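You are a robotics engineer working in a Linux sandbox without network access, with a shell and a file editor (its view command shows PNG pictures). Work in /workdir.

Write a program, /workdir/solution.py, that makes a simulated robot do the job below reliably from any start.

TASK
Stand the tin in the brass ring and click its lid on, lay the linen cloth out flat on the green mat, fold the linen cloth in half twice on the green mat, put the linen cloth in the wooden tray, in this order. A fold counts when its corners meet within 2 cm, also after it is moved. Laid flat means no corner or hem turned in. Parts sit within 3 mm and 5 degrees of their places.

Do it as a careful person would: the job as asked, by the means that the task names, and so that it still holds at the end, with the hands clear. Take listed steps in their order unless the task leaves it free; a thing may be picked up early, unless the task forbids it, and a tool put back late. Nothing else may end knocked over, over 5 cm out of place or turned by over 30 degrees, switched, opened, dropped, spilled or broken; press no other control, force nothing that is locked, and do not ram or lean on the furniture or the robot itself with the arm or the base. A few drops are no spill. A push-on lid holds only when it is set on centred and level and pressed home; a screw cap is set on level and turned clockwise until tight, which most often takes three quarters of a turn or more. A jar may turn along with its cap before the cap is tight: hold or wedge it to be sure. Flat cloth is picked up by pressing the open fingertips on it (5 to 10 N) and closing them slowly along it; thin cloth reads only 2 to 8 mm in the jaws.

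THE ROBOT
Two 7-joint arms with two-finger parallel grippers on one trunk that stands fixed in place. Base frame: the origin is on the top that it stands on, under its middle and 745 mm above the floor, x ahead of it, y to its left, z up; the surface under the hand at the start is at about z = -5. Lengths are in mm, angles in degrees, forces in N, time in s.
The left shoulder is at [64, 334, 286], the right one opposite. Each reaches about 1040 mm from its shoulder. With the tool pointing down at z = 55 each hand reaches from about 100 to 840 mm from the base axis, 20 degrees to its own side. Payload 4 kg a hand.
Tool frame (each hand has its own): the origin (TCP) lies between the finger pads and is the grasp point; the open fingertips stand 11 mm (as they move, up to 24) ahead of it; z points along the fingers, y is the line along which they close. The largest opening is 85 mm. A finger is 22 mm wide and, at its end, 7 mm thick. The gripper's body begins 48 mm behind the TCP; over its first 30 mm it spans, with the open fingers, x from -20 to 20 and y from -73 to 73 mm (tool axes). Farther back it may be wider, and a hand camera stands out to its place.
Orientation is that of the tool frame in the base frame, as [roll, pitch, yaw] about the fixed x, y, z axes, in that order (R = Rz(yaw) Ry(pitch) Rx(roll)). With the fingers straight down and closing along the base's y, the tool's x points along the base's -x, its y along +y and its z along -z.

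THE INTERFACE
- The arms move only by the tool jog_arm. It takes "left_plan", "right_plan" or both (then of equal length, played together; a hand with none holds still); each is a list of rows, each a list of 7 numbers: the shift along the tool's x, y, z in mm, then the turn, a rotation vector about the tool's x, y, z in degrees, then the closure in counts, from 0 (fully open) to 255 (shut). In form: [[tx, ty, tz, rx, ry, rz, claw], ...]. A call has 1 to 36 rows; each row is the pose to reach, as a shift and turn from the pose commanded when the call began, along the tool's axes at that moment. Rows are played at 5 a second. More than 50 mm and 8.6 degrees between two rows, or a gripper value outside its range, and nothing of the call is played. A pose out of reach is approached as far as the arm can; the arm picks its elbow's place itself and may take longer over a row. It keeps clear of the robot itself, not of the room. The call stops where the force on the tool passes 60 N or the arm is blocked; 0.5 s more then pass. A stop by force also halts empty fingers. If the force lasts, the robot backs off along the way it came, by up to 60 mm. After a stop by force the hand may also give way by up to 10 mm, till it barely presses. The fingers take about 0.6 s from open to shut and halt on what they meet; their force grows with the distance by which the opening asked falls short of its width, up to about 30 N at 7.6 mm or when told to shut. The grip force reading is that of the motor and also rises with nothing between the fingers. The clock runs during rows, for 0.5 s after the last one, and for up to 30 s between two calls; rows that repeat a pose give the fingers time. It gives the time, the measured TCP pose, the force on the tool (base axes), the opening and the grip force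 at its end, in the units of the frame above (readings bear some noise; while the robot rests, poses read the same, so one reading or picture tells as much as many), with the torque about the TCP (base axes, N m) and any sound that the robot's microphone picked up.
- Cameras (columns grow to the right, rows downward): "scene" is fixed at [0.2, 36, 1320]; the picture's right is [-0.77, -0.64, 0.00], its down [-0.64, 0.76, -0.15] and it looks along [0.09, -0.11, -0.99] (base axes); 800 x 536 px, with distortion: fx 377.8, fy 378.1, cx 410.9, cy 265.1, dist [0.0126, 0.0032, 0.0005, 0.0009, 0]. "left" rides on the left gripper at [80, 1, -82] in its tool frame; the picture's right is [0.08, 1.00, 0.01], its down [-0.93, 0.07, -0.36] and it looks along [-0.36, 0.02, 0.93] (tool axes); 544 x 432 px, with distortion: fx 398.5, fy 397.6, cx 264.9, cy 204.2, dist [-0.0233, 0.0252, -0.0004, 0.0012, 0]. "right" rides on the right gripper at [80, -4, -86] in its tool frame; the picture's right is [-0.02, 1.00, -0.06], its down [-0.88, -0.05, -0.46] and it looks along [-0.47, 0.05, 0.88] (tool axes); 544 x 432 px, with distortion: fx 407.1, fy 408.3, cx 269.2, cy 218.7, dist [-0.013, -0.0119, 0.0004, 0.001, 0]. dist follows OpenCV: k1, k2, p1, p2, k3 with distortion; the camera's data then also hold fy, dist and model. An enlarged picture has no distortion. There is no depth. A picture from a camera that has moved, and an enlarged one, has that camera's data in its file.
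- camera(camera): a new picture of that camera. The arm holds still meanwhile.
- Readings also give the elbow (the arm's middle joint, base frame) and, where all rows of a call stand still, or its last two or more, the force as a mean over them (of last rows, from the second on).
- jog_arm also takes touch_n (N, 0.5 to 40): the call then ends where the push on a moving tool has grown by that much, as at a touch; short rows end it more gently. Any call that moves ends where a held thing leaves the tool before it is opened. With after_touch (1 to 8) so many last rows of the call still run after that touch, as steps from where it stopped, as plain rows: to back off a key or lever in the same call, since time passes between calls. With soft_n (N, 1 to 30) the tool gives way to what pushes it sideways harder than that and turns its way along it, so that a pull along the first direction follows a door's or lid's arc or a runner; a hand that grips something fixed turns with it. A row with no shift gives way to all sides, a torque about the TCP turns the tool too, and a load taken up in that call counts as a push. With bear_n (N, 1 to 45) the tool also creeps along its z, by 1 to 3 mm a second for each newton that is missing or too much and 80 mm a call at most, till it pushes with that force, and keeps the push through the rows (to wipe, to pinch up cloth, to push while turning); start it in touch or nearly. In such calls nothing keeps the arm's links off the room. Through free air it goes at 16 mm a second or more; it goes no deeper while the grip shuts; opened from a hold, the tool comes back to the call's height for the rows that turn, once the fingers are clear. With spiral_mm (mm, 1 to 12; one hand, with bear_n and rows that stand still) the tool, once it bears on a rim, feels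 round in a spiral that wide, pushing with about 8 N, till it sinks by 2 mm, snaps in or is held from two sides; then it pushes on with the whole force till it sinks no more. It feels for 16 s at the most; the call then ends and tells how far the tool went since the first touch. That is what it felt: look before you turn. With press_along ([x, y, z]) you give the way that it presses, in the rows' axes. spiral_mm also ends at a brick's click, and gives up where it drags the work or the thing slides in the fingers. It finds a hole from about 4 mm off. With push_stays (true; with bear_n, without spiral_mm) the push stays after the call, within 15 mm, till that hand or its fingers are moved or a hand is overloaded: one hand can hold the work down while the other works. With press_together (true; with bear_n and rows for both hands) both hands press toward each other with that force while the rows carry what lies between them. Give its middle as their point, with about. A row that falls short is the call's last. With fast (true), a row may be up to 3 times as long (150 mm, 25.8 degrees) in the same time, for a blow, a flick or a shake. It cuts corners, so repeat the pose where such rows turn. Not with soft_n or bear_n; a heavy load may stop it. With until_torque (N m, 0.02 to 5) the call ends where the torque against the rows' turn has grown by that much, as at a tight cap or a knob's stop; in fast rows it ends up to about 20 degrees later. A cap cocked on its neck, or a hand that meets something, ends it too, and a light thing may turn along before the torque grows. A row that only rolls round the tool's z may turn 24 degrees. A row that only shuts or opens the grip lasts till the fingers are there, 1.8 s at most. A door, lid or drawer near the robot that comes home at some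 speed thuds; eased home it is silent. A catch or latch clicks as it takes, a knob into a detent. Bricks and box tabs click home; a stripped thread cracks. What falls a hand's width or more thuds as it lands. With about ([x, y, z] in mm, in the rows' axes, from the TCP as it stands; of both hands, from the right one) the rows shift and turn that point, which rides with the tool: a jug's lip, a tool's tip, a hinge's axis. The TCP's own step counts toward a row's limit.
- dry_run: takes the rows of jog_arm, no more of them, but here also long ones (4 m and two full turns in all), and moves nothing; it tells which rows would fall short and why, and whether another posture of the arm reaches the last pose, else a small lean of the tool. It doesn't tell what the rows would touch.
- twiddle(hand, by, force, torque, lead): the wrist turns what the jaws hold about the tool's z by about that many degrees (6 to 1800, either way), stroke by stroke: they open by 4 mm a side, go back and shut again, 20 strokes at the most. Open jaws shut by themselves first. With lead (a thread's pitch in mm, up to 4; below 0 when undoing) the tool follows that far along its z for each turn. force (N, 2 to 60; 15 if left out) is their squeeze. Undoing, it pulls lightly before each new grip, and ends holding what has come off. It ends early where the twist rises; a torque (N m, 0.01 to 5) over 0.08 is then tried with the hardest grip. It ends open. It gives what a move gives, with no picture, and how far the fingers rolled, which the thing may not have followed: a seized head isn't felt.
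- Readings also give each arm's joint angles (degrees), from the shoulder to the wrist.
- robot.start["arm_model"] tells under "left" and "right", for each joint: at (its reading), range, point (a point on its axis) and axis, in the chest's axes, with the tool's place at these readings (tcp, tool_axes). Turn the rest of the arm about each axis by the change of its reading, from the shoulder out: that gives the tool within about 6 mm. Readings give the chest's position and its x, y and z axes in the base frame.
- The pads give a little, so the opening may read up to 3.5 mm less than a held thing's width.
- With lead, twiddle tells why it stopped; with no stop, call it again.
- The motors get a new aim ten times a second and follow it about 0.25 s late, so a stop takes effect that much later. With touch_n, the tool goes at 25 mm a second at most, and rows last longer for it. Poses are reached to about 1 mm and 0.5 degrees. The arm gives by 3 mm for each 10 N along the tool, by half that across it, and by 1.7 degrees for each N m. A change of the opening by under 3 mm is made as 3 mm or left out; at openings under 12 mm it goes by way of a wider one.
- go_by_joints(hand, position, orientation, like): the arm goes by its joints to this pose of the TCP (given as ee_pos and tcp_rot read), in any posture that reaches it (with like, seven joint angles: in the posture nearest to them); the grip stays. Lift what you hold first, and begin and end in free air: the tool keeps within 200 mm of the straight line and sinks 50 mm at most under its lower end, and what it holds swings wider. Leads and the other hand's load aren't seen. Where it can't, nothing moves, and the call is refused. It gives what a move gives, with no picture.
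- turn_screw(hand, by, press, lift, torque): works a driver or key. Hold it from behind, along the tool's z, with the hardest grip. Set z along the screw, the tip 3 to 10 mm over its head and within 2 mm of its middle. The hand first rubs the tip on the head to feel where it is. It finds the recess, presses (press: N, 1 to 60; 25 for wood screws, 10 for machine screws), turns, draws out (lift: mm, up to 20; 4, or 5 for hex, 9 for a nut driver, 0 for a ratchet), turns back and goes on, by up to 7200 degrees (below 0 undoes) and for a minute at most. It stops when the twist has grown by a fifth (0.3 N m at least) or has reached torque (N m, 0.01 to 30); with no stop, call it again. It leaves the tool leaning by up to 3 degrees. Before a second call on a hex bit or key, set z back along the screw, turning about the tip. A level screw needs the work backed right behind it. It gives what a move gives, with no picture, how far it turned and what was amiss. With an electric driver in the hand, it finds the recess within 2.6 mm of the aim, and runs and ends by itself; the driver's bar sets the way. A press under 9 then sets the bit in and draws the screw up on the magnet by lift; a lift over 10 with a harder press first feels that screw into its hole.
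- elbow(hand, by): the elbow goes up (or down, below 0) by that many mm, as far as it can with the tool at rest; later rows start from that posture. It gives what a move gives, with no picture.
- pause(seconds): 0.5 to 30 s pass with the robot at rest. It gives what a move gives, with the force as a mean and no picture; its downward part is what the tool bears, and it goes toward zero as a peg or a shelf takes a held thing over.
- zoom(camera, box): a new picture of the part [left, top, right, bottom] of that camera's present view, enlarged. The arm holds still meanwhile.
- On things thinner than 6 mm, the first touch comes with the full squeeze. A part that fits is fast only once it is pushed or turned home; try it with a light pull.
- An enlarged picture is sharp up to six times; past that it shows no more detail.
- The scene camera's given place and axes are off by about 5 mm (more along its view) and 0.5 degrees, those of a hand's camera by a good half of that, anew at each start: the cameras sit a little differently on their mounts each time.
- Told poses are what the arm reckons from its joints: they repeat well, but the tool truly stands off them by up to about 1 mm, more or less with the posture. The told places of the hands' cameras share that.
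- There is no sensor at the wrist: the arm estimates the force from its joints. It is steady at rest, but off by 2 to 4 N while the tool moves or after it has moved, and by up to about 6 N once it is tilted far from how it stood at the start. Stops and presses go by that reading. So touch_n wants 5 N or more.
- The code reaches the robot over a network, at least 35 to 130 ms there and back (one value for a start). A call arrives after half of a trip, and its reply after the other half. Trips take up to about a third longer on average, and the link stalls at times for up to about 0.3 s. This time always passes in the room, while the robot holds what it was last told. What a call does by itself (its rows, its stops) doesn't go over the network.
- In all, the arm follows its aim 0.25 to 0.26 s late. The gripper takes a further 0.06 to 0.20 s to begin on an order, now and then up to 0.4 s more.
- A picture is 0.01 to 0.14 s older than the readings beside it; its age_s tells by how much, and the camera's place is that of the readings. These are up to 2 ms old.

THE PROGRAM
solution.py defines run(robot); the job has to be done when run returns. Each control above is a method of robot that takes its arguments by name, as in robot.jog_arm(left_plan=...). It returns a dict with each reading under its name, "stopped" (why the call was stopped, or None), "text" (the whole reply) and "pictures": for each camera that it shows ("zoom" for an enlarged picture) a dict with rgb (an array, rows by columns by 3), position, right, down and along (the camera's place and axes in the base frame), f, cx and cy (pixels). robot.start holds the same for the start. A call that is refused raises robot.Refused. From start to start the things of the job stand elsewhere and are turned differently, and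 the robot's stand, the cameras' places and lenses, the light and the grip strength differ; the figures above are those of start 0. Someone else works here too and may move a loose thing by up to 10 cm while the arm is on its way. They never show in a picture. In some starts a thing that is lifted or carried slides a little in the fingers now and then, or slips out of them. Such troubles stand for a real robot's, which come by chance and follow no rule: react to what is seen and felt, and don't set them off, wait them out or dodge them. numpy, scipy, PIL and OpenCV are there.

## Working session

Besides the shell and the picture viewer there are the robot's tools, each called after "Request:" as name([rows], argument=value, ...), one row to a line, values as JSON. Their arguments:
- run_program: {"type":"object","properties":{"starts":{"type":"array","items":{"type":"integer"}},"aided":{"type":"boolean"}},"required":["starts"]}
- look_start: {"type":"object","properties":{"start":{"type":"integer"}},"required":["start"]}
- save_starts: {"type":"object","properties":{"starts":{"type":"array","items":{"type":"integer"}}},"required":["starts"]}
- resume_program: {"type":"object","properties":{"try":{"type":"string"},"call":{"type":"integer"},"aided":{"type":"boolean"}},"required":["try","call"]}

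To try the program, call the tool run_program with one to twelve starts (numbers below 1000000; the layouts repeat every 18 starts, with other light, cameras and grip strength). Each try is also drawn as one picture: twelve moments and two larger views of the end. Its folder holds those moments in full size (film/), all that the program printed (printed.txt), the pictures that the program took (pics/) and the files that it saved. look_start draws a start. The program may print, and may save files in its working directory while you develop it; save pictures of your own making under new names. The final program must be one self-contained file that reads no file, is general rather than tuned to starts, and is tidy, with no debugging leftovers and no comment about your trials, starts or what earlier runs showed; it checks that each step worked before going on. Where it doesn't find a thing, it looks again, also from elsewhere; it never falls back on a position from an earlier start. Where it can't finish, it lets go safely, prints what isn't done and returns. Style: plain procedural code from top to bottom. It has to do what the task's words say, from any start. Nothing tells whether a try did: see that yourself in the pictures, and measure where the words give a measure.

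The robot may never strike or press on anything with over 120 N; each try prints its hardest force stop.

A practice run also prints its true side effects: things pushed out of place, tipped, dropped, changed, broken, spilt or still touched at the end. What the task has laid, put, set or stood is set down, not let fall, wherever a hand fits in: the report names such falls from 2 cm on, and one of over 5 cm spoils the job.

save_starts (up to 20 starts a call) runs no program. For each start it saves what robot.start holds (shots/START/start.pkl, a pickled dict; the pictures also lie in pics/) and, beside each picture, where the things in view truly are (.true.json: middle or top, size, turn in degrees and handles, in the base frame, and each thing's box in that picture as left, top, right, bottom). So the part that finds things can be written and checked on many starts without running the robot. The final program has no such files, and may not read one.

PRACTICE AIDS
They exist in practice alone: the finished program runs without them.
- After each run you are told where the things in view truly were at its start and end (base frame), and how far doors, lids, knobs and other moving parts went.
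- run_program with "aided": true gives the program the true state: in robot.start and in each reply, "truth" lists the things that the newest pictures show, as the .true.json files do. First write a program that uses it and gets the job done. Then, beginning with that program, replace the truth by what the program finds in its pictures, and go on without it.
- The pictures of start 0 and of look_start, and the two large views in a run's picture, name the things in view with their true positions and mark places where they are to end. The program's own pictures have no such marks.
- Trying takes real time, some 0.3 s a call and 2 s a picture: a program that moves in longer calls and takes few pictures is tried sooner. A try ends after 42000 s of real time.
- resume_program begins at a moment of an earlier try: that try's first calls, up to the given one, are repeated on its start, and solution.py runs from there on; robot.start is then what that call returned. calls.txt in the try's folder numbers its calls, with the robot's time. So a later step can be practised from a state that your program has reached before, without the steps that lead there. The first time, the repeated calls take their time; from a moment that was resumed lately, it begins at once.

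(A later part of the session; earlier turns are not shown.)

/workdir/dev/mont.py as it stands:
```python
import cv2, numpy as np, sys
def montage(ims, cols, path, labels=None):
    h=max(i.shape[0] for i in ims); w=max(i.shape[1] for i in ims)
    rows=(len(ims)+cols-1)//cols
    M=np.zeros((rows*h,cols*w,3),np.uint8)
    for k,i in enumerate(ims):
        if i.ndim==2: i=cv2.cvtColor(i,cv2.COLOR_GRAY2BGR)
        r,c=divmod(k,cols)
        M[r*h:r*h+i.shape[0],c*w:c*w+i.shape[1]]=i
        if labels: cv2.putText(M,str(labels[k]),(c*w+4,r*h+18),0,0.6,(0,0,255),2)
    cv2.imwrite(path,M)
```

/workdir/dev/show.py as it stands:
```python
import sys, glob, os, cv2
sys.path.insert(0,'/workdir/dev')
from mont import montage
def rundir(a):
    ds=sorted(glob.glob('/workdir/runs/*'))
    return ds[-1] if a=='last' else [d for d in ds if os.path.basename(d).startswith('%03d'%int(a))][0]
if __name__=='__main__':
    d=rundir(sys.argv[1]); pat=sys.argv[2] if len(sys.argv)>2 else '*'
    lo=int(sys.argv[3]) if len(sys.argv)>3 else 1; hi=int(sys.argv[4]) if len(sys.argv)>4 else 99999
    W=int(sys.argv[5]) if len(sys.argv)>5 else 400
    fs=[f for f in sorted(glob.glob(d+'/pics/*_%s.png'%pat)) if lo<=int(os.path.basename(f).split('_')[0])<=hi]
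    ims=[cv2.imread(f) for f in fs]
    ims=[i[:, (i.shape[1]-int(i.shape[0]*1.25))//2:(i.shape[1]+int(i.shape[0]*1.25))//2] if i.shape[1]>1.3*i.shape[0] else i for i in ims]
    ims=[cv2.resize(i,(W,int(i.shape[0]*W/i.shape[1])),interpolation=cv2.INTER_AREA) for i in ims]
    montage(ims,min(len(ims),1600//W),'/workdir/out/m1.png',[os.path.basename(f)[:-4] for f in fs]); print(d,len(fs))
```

Request:
resume_program(try="010_start14", call=72, aided=true)

```text
start 14: the program ran to its end; ended at 231 s after 37 calls; force stops 0; side effects: linen is still touched; picture: runs/024_start14/film.png
truly, at the start (base frame, mm): wooden tray middle [628.0, -475.0, 7.0], turned 128.0 degrees; wax tin middle [608.0, -502.0, 17.0], turned 128.0 degrees; tin lid middle [560.0, -424.0, 7.0], turned 128.0 degrees; linen cloth middle [424.0, -641.0, 14.0], its own corners [[449.0, -617.0, -5.0], [435.0, -523.0, 13.0], [332.0, -717.0, -5.0], [484.0, -691.0, -5.0]], 27% lying open; green mat top [120.0, -165.0, -6.0], turned 129.0 degrees; wooden tray top [603.0, -443.0, 1.0], turned 128.0 degrees; letter i block middle [537.0, -673.0, 5.0], turned 84.0 degrees; wooden reglet middle [556.0, -779.0, 4.0], turned 129.0 degrees; spring quoin middle [439.0, -847.0, 11.0], turned -180.0 degrees; metal furniture bar middle [533.0, -862.0, 5.0], turned 114.0 degrees; star block middle [679.0, -723.0, 7.0], turned 141.0 degrees; letter b block middle [673.0, -828.0, 6.0], turned 89.0 degrees
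truly, at the end (base frame, mm): wooden tray middle [628.0, -475.0, 7.0], turned 128.0 degrees; wax tin middle [608.0, -502.0, 17.0], turned 128.0 degrees; tin lid middle [560.0, -424.0, 7.0], turned 128.0 degrees; linen cloth middle [312.0, -181.0, 203.0], its own corners [[416.0, -298.0, 318.0], [389.0, -309.0, 48.0], [205.0, -60.0, 48.0], [222.0, -57.0, 317.0]], 12% lying open; green mat top [120.0, -165.0, -6.0], turned 129.0 degrees; wooden tray top [603.0, -443.0, 1.0], turned 128.0 degrees
```

```bash
cd /workdir; cat runs/024*/log.txt | cut -c1-170; python3 dev/show.py last right 2 99 320
```

```text
  snap 1 cloth call 5 t 185.1
CLOTH 0.99 top 5 [[-158, -19, 1], [-149, -354, 1], [178, -353, 1], [177, -18, 3]]
   seen [341.0, 332.0, 340.0, 339.0] wavy 5.5 blunt 3.0 hidden 54 [[181, -7], [187, -347], [-145, -348], [-159, -8]]
down l t 201.6 rt 21 call 12 [328.5, 35.7, 18.3, 128.9, -0.1, 0.0, 129.0] F [-1.3, -1.1, 1.1] w 41.4 0.0 J [47, 39, 0, 116, 0, 25, 3]
down r t 201.6 rt 21 call 12 [524.1, -206.0, 18.7, 129.0, 0.0, 0.0, 129.0] F [0.9, 0.7, 0.9] w 42.2 0.2 J [16, 45, 1, 99, -2, 36, -64]
pinch l t 214.2 rt 60 call 13 [329.0, 35.1, 19.9, 129.0, -0.2, -0.0, 255.0] F [-0.7, -0.8, 5.4] w 1.9 31.7 J [47, 39, -1, 116, 0, 26, 3]
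pinch r t 214.2 rt 60 call 13 [524.4, -205.8, 20.7, 128.9, 0.3, 0.1, 255.0] F [0.7, 0.3, 3.1] w 2.2 3.4 J [16, 45, 1, 100, -2, 36, -64]
span0 310.99
-50 -50.18 [0.4, 0.0] [1.9, 2.2] [0.02, 0.14, 0.08] [-0.09, -0.08, -0.15]
-40 -41.12 [0.6, 0.8] [1.9, 2.2] [0.02, -0.06, 0.15] [-0.32, 0.02, -0.08]
-30 -27.96 [0.2, 1.3] [1.9, 2.2] [0.0, -0.03, 0.14] [-0.36, -0.12, 0.0]
-20 -21.05 [-0.0, 0.5] [1.9, 2.2] [-0.05, 0.17, 0.15] [-0.35, 0.06, -0.05]
-15 -15.33 [1.4, 0.9] [1.9, 2.2] [-0.23, -0.02, 0.0] [-0.36, 0.02, 0.04]
-10 -10.48 [-0.4, 1.2] [1.9, 2.2] [0.16, 0.14, 0.03] [-0.24, -0.12, -0.08]
-5 -4.47 [1.1, 0.9] [1.9, 2.2] [-0.26, -0.26, 0.16] [-0.16, -0.09, -0.09]
0 -0.32 [1.3, 0.2] [1.9, 2.2] [-0.18, 0.08, 0.1] [-0.07, 0.06, -0.07]
5 5.35 [0.7, 0.7] [1.9, 2.2] [-0.06, -0.12, -0.11] [-0.1, -0.06, -0.1]
10 8.97 [-1.7, 2.1] [1.9, 2.2] [0.0, -0.09, 0.16] [0.0, 0.0, -0.08]
15 12.57 [-4.0, 5.8] [1.9, 2.2] [-0.16, -0.16, 0.15] [-0.06, 0.02, -0.06]
20 20.6 [-5.5, 4.9] [1.9, 2.2] [0.15, -0.01, -0.06] [-0.03, 0.08, -0.05]
25 24.19 [-4.9, 4.6] [1.9, 2.2] [0.19, -0.1, 0.15] [-0.08, 0.09, -0.07]
-10 -6.58 [0.8, -0.0] [1.9, 2.2] [0.06, -0.19, 0.15] [-0.01, -0.12, -0.12]
END l t 231.1 rt 122 call 37 [221.5, -68.3, 357.6, 128.7, 0.1, 0.1, 255.0] F [-1.4, -0.1, 1.3] w 1.9 32.0 J [64, 16, -5, 78, 2, 86, -18]
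END r t 231.1 rt 122 call 37 [413.2, -304.5, 357.8, 129.0, 0.4, -0.3, 255.0] F [0.5, 0.4, -0.5] w 2.2 3.5 J [9, 5, 6, 92, 0, 83, -55]
/workdir/runs/024_start14 1
```

View /workdir/out/m1.png

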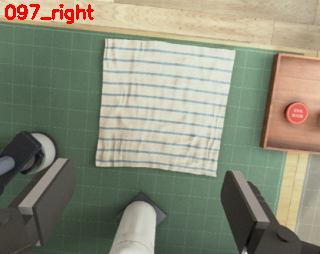

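```bash
cd /workdir; ls; ls src dev runs | head -150; wc -l src/*.py
```

```text
dev
out
pics
runs
shots
solution.py
src
start0
dev:
aid.py
base.py
cl.py
cl2.py
cl_view.py
e1.py
e10.py
e11.py
e12.py
e13.py
e14.py
e15.py
e16.py
e2.py
e3.py
e4.py
e5.py
e6.py
e7.py
e8.py
e9.py
geo.py
guard.py
lib.py
mont.py
multi.py
raw.py
show.py
snaps.py
sum.sh
t1.py
t2.py
t3.py
t4.py
t5.py
t6.py
t7.py
vis.py
x1.py
x2.py

runs:
002_start0
003_start0
004_start0
004_start10
004_start12
004_start4
005_start1
005_start10
005_start12
005_start13
005_start14
005_start16
005_start2
005_start3
005_start5
005_start6
005_start7
005_start8
006_start0
006_start1
006_start10
006_start11
006_start12
006_start14
006_start16
006_start3
006_start4
006_start5
006_start7
006_start9
007_start14
008_start14
009_start14
010_start14
011_start14
012_start14
013_start14
014_start14
015_start14
016_start14
017_start14
018_start14
019_start14
020_start18
020_start19
020_start20
020_start21
020_start22
020_start24
020_start26
020_start27
020_start28
020_start31
020_start34
020_start35
021_start0
021_start17
021_start6
022_start0
023_start0
023_start10
023_start16
023_start17
023_start2
023_start3
023_start4
023_start5
023_start7
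023_start9
024_start14

src:
a_core.py
b_vision.py
c_tin.py
d_clothsee.py
e_cloth.py
f_fold.py
y_run.py
z_dev.py
  244 src/a_core.py
  258 src/b_vision.py
  215 src/c_tin.py
  122 src/d_clothsee.py
  301 src/e_cloth.py
   57 src/f_fold.py
   22 src/y_run.py
   63 src/z_dev.py
 1282 total
```

```bash
cd /workdir; cat src/a_core.py src/b_vision.py
```

```text
"""Stand the tin in the ring and click its lid on, spread the cloth, fold it twice and lay it in the tray.

A pose is an array [x, y, z, yaw, lean x, lean y, claw] in the base frame. The lean is the way and the
angle by which the fingers point off the vertical; the jaws close across the direction of the yaw.
On the table, `u` runs along the mat away from the tray and `v` across it toward its free front edge.
"""
import cv2
import numpy as np
from scipy import ndimage
from scipy.optimize import least_squares
from scipy.spatial.transform import Rotation

HANDS = ('left', 'right')
FOOT = {'left': np.array([60., 330.]), 'right': np.array([60., -330.])}
SHOULDER_Z, UPPER_ARM, FOREARM, WRIST_TO_TCP = 286., 421., 314.5, 309.5

S = {}  # what is known at present about the robot and the table


class GiveUp(Exception):
    """A step could not be brought to its end."""


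class Mishap(Exception):
    """The cloth slipped or came to lie badly, so that the work on it has to begin again."""


# ---------------------------------------------------------------- geometry

def length(v):
    return float(np.linalg.norm(v))


def unit(v):
    return np.asarray(v, float) / (length(v) + 1e-12)


def heading(v):
    return float(np.degrees(np.arctan2(v[1], v[0])))


def way(angle):
    return np.stack([np.cos(np.radians(angle)), np.sin(np.radians(angle))], -1)


def wrap(angle, period=360.):
    return (angle + period / 2) % period - period / 2


def cross(a, b):
    return a[..., 0] * b[..., 1] - a[..., 1] * b[..., 0]


def lifted(xy, z):
    xy = np.asarray(xy, float)
    return np.concatenate([xy, np.full(xy.shape[:-1] + (1,), z)], -1)


def spot(along, out):
    """The point that lies `along` the mat and `out` beyond its front edge."""
    return S['u'] * along + S['v'] * (S['front'] + out)


def tool_axes(q):
    turn = Rotation.from_rotvec([q[5], -q[4], 0], degrees=True) * Rotation.from_euler('z', q[3], degrees=True)
    return turn.as_matrix() @ np.diag([-1., 1., -1.])


def claw(opening):
    return float(np.clip((85 - opening) * 3, 0, 255))


def tip_ahead(opening):
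    """How far the fingertips stand ahead of the TCP."""
    return float(np.interp(opening, [0, 20, 35, 50, 70, 85], [23.9, 23.7, 22.6, 20.6, 16.3, 11]))


def tip_pose(xy, height, yaw, opening, lean=(0, 0)):
    """The pose with the fingertips round xy and their lowest edge at this height over the mat."""
    q = np.array([0, 0, 0, yaw, *lean, claw(opening)], float)
    axes = tool_axes(q)
    z = S['z0'] + height + 11 * abs(axes[2, 0]) + (opening / 2 + 7) * abs(axes[2, 1])
    q[:3] = lifted(xy, z) - axes[:, 2] * tip_ahead(opening)
    return q


def tip_place(q):
    return (q[:3] + tool_axes(q)[:, 2] * tip_ahead(85 - q[6] / 3))[:2]


def wrist(q):
    return q[:3] - WRIST_TO_TCP * tool_axes(q)[:, 2]


def middle_yaw(hand, xy):
    """The yaw at which the last joint is in the middle of its range."""
    return heading(np.asarray(xy[:2]) - FOOT[hand]) + 180


def posture(hand, q):
    """The joint angles for a pose with the elbow straight up, or None if it is out of reach."""
    w = wrist(q) - lifted(FOOT[hand], SHOULDER_Z)
    a, b, d = UPPER_ARM, FOREARM, length(w)
    if not a - b < d < a + b:
        return None
    elbow = 180 - np.degrees(np.arccos((a * a + b * b - d * d) / (2 * a * b)))
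    shoulder = np.degrees(np.arctan2(length(w[:2]), w[2]) - np.arccos((a * a + d * d - b * b) / (2 * a * d)))
    forearm = Rotation.from_euler('ZY', [heading(w), shoulder + elbow], degrees=True)
    rest = forearm.inv() * Rotation.from_matrix(tool_axes(q) @ np.diag([-1, -1, 1]))
    j5, j6, j7 = rest.as_euler('ZYZ', degrees=True)
    side = -1 if hand == 'left' else 1
    return np.array([side * heading(w), shoulder, 0, elbow, -side * j5, j6, -side * j7])


def in_reach(hand, q):
    j = posture(hand, q)
    return (j is not None and j[1] > -20 and 18 < j[3] < 142 and 8 < j[5] < 113 and abs(j[4]) < 150
            and abs(j[6]) < 168 and abs(q[3] - middle_yaw(hand, wrist(q))) < 185)


# ---------------------------------------------------------------- moving the arms

def pose(hand):
    """The measured pose, with the yaw unwound by the last joint and the claw as last ordered."""
    reply = S['reply']
    place = np.array(reply[hand + '_ee_pos'], float)
    axes = Rotation.from_euler('xyz', reply[hand + '_tcp_rot'], degrees=True).as_matrix()
    z = axes[:, 2]
    lean = unit(z[:2]) * np.degrees(np.arctan2(length(z[:2]), -z[2]))
    upright = Rotation.from_rotvec([lean[1], -lean[0], 0], degrees=True).as_matrix().T @ axes
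    joints = reply[hand + '_joint angles']
    wound = (joints[6] + wrap(joints[4]) * np.cos(np.radians(joints[5]))) * (1 if hand == 'left' else -1)
    guess = middle_yaw(hand, place - WRIST_TO_TCP * z) - wound
    return np.array([*place, guess + wrap(heading(-upright[:, 0]) - guess), *lean, S['claw'][hand]])


def opening(hand):
    return S['reply'][hand + '_width']


def changed(q, xy=None, height=None, rise=0, opening=None):
    """A copy of a pose, or of a hand's present pose, with some of its parts changed."""
    q = pose(q) if isinstance(q, str) else q.copy()
    if xy is not None:
        q[:2] = xy
    if height is not None:
        q[2] = S['z0'] + height
    if opening is not None:
        q[6] = claw(opening)
    q[2] += rise
    return q


def play(paths, **options):
    """Play a list of poses for one hand or both, a pose a row. Returns why it stopped early, or None."""
    count = max(map(len, paths.values()))
    begin = {hand: changed(hand, rise=-S['pressed'][hand]) for hand in paths}
    for first in range(0, count, 36):
        plans = {}
        for hand, path in paths.items():
            part = [path[min(k, len(path) - 1)] for k in range(first, min(count, first + 36))]
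            back = tool_axes(begin[hand]).T
            plans[hand + '_plan'] = [
                np.r_[back @ (q - begin[hand])[:3],
                      Rotation.from_matrix(back @ tool_axes(q)).as_rotvec(degrees=True),
                      np.clip(q[6], 0, 255)].tolist() for q in part]
            begin[hand] = part[-1]
            S['claw'][hand] = part[-1][6]
        S['reply'] = S['robot'].jog_arm(**plans, **options)
        log_reply()
        stopped = S['reply']['stopped']
        S['heard'] += str(S['reply'].get('heard', ''))
        for hand in paths:
            short = pose(hand)[2] - begin[hand][2]
            S['pressed'][hand] = short if .4 < short < 15 and not stopped and 'bear_n' not in options else 0
        if stopped:
            return stopped
    return None


def in_step(targets, step, turn):
    """Rows through the way points, such that the hands pass their way points together."""
    now = {hand: changed(hand, rise=-S['pressed'][hand]) for hand in targets[0]}
    paths = {hand: [] for hand in now}
    for target in targets:
        shifts = {hand: target[hand] - now[hand] for hand in now}
        rows = max(max(length(d[:3]) / step, (abs(d[3]) + length(d[4:6])) / turn) for d in shifts.values())
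        rows = int(rows) + 1
        for hand in now:
            paths[hand] += [now[hand] + shifts[hand] * (k + 1) / rows for k in range(rows)]
        now = target
    return paths


def move(hand, *points, step=35, **options):
    return play(in_step([{hand: q} for q in points], step, 7), **options)


def carry(targets, step=30):
    """Move through way points ({hand: pose} each) with rounded corners and gentle starts and stops."""
    paths = in_step(targets, step, 7)
    for hand, path in paths.items():
        padded = np.array([changed(hand, rise=-S['pressed'][hand])] * 4 + path + [path[-1]] * 4)
        paths[hand] = [padded[k:k + 5].mean(0) for k in range(len(padded) - 4)]
    if play(paths):
        raise Mishap('a move with the cloth was stopped')


def rise(hand, height=140):
    for _ in range(2):
        if pose(hand)[2] < S['z0'] + height - 15:
            move(hand, changed(hand, height=height))


def jump(hand, q):
    """Take an empty hand through free air to a pose, in the arm's standard posture."""
    joints = posture(hand, q)
    if joints is None:
        raise GiveUp('a pose is out of the %s arm\'s reach' % hand)
    rise(hand)
    angles = Rotation.from_matrix(tool_axes(q)).as_euler('xyz', degrees=True)
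    try:
        S['reply'] = S['robot'].go_by_joints(hand=hand, position=q[:3].tolist(), orientation=angles.tolist(),
                                             like=joints.tolist())
        log_reply()
    except S['robot'].Refused:
        log('   refused', hand, q.round(), sys.exc_info()[1])
        move(hand, q)
    if abs(S['claw'][hand] - q[6]) > 1:
        play({hand: [np.r_[pose(hand)[:6], q[6]]]})


def touch_down(hand, q, beyond=8, force=5):
    """Go down onto the pose, and a little beyond it, until something is felt."""
    return move(hand, changed(q, rise=-beyond), step=2, touch_n=force) is not None


def park(hand):
    xy = np.array([450., 400.]) if hand == 'left' else FOOT[hand] + way(heading(-S['u']) + 25) * 470
    middle = middle_yaw(hand, xy)
    if length(pose(hand)[:2] - xy) > 30:
        jump(hand, np.array([*xy, 230, np.clip(pose(hand)[3], middle - 90, middle + 90), 0, 0, 0]))


# ---------------------------------------------------------------- pictures

def reframed(picture, origin, axes):
    """The picture with its camera's place and axes carried out of the frame given."""
    turned = {key: axes @ picture[key] for key in ('right', 'down', 'along')}
    return dict(picture, position=origin + axes @ picture['position'], **turned)


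def with_mount_error(shot, error):
    """A hand camera's picture, with the camera shifted and turned on its bracket."""
    axes = tool_axes(shot['pose'])
    turn = Rotation.from_rotvec(axes @ error[3:], degrees=True).as_matrix()
    return reframed(shot, shot['position'] + axes @ error[:3] - turn @ shot['position'], turn)


def snap():
    """A new picture from the right hand's camera."""
    reply = S['robot'].camera(camera='right')
    shot = with_mount_error(dict(reply['pictures']['right'], pose=pose('right')), S['mount error'])
    log_shot(shot, reply)
    return shot


def view_pose(xy, height, yaw):
    """A pose of the right hand whose camera looks at xy from about straight above, or None."""
    mount = S['mount']
    ray = unit(mount['along'] - .12 * mount['down'])
    q = np.array([0, 0, 0, yaw, 0, 0, 0.])
    aim = tool_axes(q) @ ray
    upright = -unit(aim[:2]) * np.degrees(np.arccos(-aim[2]))
    for slant in (0, 4, -4, 8, -8, 12, -12, 16, -16, 20, -20, 25, -25, 30):
        q[4:6] = upright + unit(xy - FOOT['right']) * slant
        aim = tool_axes(q) @ ray
        q[:3] = lifted(xy, S['z0']) + aim * height / aim[2] - tool_axes(q) @ mount['position']
        if in_reach('right', q):
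            return q
    return None


def look_at(xy, height, turn=0):
    """Take the right hand's camera over xy, its picture's top toward the mat's front, and take a picture."""
    for extra in (0, -20, 20, -45, 45, -90):
        q = view_pose(xy, height, heading(-S['v']) % 360 + turn + extra)
        if q is not None:
            if length((pose('right') - q)[:6]) > 3 or S['claw']['right']:
                jump('right', q)
            return snap()
    raise GiveUp('the camera cannot be taken to where it has to look')


def project(picture, points):
    d = np.asarray(points, float) - picture['position']
    depth = np.maximum(d @ picture['along'], 1)
    x, y = d @ picture['right'] / depth, d @ picture['down'] / depth
    if picture.get('dist') is not None:
        k1, k2, p1, p2, k3 = picture['dist']
        r = np.minimum(x * x + y * y, 3)
        grown = 1 + k1 * r + k2 * r * r + k3 * r ** 3
        x, y = x * grown + 2 * p1 * x * y + p2 * (r + 2 * x * x), y * grown + p1 * (r + 2 * y * y) + 2 * p2 * x * y
    return np.stack([picture['cx'] + picture['f'] * x, picture['cy'] + picture.get('fy', picture['f']) * y], -1)


def sample(picture, xy, z):
    """The logarithm of the colours at a 2D array of points on a level plane, and which of them are in view."""
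    pixels = np.float32(project(picture, lifted(xy, z)))
    seen = ((pixels > 1) & (pixels < np.array(picture['rgb'].shape[1::-1]) - 2)).all(-1)
    rgb = cv2.remap(np.float32(picture['rgb']), pixels, None, cv2.INTER_LINEAR, borderMode=cv2.BORDER_REPLICATE)
    return np.log(rgb + 8), seen


def shadow(picture, points, z):
    """Where points appear on the level plane z."""
    eye, points = np.asarray(picture['position']), np.asarray(points, float)
    return (eye + (points - eye) * ((eye[2] - z) / np.maximum(eye[2] - points[..., 2], 20))[..., None])[..., :2]


def covered(view, points):
    """The cells of a plan view inside the convex hull of these points."""
    cells = np.clip((np.asarray(points) - view['grid'][0, 0]) / view['step'], -9000, 9000)
    mask = np.zeros(view['seen'].shape, np.uint8)
    return cv2.fillConvexPoly(mask, cv2.convexHull(np.int32(np.round(cells))), 1) > 0


def cells(view, points):
    ij = np.int32(np.round((np.asarray(points) - view['grid'][0, 0]) / view['step']))
    ij = np.clip(ij, 0, len(view['grid']) - 1)
    return ij[..., 1], ij[..., 0]


def plan_view(picture, middle, half, z, step=1):
    """The picture redrawn as seen from straight above, with its own hand's fingers counted as not seen."""
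    ticks = np.arange(-half, half + 1, step, dtype=float)
    grid = np.stack(np.meshgrid(ticks, ticks), -1) + middle
    colour, seen = sample(picture, grid, z)
    view = dict(picture=picture, grid=grid, step=step, z=z, colour=blur(colour, .8), seen=seen)
    if 'pose' in picture:
        q = picture['pose']
        for side in (-1, 1):
            finger = np.array([[x, side * y, d] for x in (-15, 15) for y in (39, 66) for d in (-50, 14)])
            view['seen'] &= ~covered(view, shadow(picture, q[:3] + finger @ tool_axes(q).T, z))
    return view


def blur(image, sigma):
    return cv2.GaussianBlur(np.float32(image), (0, 0), sigma)


def grown(mask, by):
    """The mask widened by so many cells, or narrowed if that is below zero."""
    if by < 0:
        return ~grown(~mask, -by)
    return cv2.distanceTransform(np.uint8(~mask), cv2.DIST_L2, 5) <= by


def largest(mask):
    count, labels, stats, _ = cv2.connectedComponentsWithStats(np.uint8(mask))
    return labels == 1 + np.argmax(stats[1:, cv2.CC_STAT_AREA]) if count > 1 else mask


def outline(view, mask):
    """The outline of a mask, anticlockwise, with a point at every step."""
    points = max(cv2.findContours(np.uint8(mask), cv2.RETR_EXTERNAL, cv2.CHAIN_APPROX_NONE)[0], key=len)[:, 0]
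    if cv2.contourArea(points, True) < 0:
        points = points[::-1]
    points = ndimage.gaussian_filter1d(np.float64(points), 1.2, axis=0, mode='wrap')
    points = np.vstack([points, points[:1]])
    run = np.r_[0, np.cumsum(np.linalg.norm(np.diff(points, axis=0), axis=1))]
    even = np.stack([np.interp(np.arange(run[-1]), run, points[:, k]) for k in (0, 1)], -1)
    return view['grid'][0, 0] + even * view['step']


def fit_rectangle(points, angles, slack):
    """The rectangle whose sides run through most outline points: (middle, angle, size, share of points on it)."""
    middle, best = (points.min(0) + points.max(0)) / 2, None
    for angle in angles:
        sides, share = [], 0
        for normal in way(angle + np.array([0, 180, 90, 270])):
            reach = (points - middle) @ normal
            votes = ndimage.gaussian_filter1d(np.float64(np.bincount(np.int32(reach[reach > 10] + .5))), slack,
                                              mode='constant')
            sides.append(np.argmax(votes))
            share += votes.max() * 2.5 * slack / len(points)
        if best is None or share > best[3]:
            shift = way(angle) * (sides[0] - sides[1]) / 2 + way(angle + 90) * (sides[2] - sides[3]) / 2
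            best = middle + shift, angle, np.array([sides[0] + sides[1], sides[2] + sides[3]], float), share
    return best


def corners_of(middle, angle, size):
    halves = np.array([[1, 1], [-1, 1], [-1, -1], [1, -1]]) * size / 2
    return middle + halves @ way(np.array([angle, angle + 90]))


# ---------------------------------------------------------------- the mat, the tray and the round things

GREEN = np.float32([-.65, 1, -.35])

# For each round thing: the usual height of its top over the mat and the mix of colours in which it stands out.
ROUND = {'ring': (18, np.float32([-1, 2, 0])), 'tin': (36, np.float32([0, 1, 0])), 'lid': (18, np.float32([1, -1.7, .7]))}
TRAY_FLOOR, TRAY_RIM, TRAY_WALL = 6, 24, 6.5


def find_round(name, picture):
    """Where the ring, the tin or the lid appears at its usual height: (xy, radius), or None."""
    height, mix = ROUND[name]
    z = S['z0'] + height
    middle = shadow(picture, picture['position'] + picture['along'] * 100, z)
    view = plan_view(picture, middle, int(min(.9 * (picture['position'][2] - z), 380)), z, 1.5)
    image = view['colour'] @ mix

    def around(radius):
        return np.array([np.roll(image, -np.int32(np.round(d[::-1] * radius / 1.5)), (0, 1))
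                         for d in way(np.arange(0, 360, 22.5))])

    best = 0
    inside = grown(view['seen'], -20)
    for radius in (27, 29.5, 32, 34.5) if name == 'ring' else (24.5, 27, 29.5):
        if name == 'ring':
            steps = around(radius) - np.maximum(around(radius - 6), around(radius + 6))
        else:
            steps = (np.minimum(around(radius - 5), around(radius - 9) + .2)
                     - np.maximum(around(radius + 5), around(radius + 13)))
        score = np.sort(steps, 0)[2:7].mean(0) * inside
        if score.max() > best:
            best, xy, found = score.max(), view['grid'][np.unravel_index(score.argmax(), score.shape)], radius
    log('    round', name, round(float(best), 2))
    return fit_circle(name, picture, xy, found) if best > .18 else None


def fit_circle(name, picture, xy, radius):
    """Fit the ring's bright top, the tin's rim or the circle that is printed on the lid."""
    rays = way(np.arange(0, 360, 5.))
    share = .85 if name == 'lid' else 1
    radius *= share
    for span in (4, .8):
        radii = radius + np.arange(-18, 18, .1)
        colour, _ = sample(picture, xy + rays[:, None] * radii[:, None], S['z0'] + ROUND[name][0])
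        sigma, order = {'ring': (25, 2), 'tin': (7, 1), 'lid': (7, 2)}[name]
        profile = colour @ ROUND['ring'][1] if name == 'ring' else colour[..., 1]
        answer = -ndimage.gaussian_filter1d(profile - profile.mean(), sigma, axis=1, order=order, truncate=5)
        answer = np.sqrt(np.maximum(answer, 0))
        ticks = np.linspace(-span, span, 17)
        trials = np.stack(np.meshgrid(ticks, ticks, ticks), -1).reshape(-1, 3)
        columns = np.int32(180.5 + 10 * (trials[:, :2] @ rays.T + trials[:, 2:]))
        best = trials[answer[np.arange(len(rays)), columns].sum(1).argmax()]
        xy, radius = xy + best[:2], radius + best[2]
    return xy, radius / share


def find_mat(picture):
    """The direction of the green mat's long sides and the points of the mat that are in view, or None."""
    view = plan_view(picture, np.array([150., -50.]), 900, S['z0'], 3)
    green = view['colour'][..., 1] - view['colour'][..., 0]
    near = view['seen'] & (np.linalg.norm(view['grid'] - [150, -50], axis=-1) < 200)
    mat, rest = np.percentile(green[near], 60), np.percentile(green[view['seen']], 45)
    mask = grown(grown(view['seen'] & (green > .4 * rest + .6 * mat), -4), 4)
    mask &= largest(grown(mask, 12))
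    if mat - rest < .08 or mask.sum() * view['step'] ** 2 < 150000:
        return None
    angle = fit_rectangle(outline(view, grown(grown(mask, 20), -20)), np.arange(0, 90, .5), 4)[1]
    points = view['grid'][mask]
    return max(angle, angle + 90, key=lambda a: np.std(points @ way(a))), points


def find_mat_edge(picture, point, outward):
    """The exact line of one of the mat's edges near a guess: a point on it and its outward direction."""
    along, out = np.arange(-260, 261, 4.)[:, None, None], np.arange(-45, 46.)
    best = -1
    for angle in heading(outward) + np.arange(-2, 2.1, .25):
        colour, seen = sample(picture, point + along * way(angle + 90) + out[:, None] * way(angle), S['z0'])
        drop = -ndimage.gaussian_filter1d(colour[..., 1] - colour[..., 0], 1.5, axis=1, order=1)
        drop = (np.clip(drop, -.1, .1) * seen).sum(0)
        if drop.max() > best:
            best, line = drop.max(), (point + out[drop.argmax()] * way(angle), way(angle))
    return line


def find_tray(picture, ring):
    """The rectangle of the tray's rim: the patch of wood in which the ring stands."""
    view = plan_view(picture, ring, 340, S['z0'] + TRAY_RIM)
    tint = view['colour'] @ np.float32([[1, 0], [-1, 1], [0, -1]])
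    away = np.linalg.norm(view['grid'] - ring, axis=-1)
    wood = np.median(tint[(away > 40) & (away < 60)], axis=0)
    mask = view['seen'] & (np.linalg.norm((tint - wood) * [1, .6], axis=-1) < .16)
    mask |= view['seen'] & (tint[..., 0] > wood[0])
    mask = largest(grown(grown(ndimage.binary_fill_holes(grown(mask, 2) | (away < 38)), -52), 50))
    if mask.sum() < 30000:
        return None
    middle, angle, size, share = fit_rectangle(outline(view, mask), np.arange(0, 90, .5), 1.5)
    if size[0] < size[1]:
        angle, size = angle + 90, size[::-1]
    if way(angle) @ (middle - ring) < 0:
        angle += 180
    log('    tray', middle.round(), angle, size, round(share, 2), round(size[0] / 2 - way(angle) @ (middle - ring)))
    ring_to_end = size[0] / 2 - way(angle) @ (middle - ring)
    return (middle, angle, size) if 30 < ring_to_end < 56 and 1.2 < size[0] / size[1] < 1.42 else None
```

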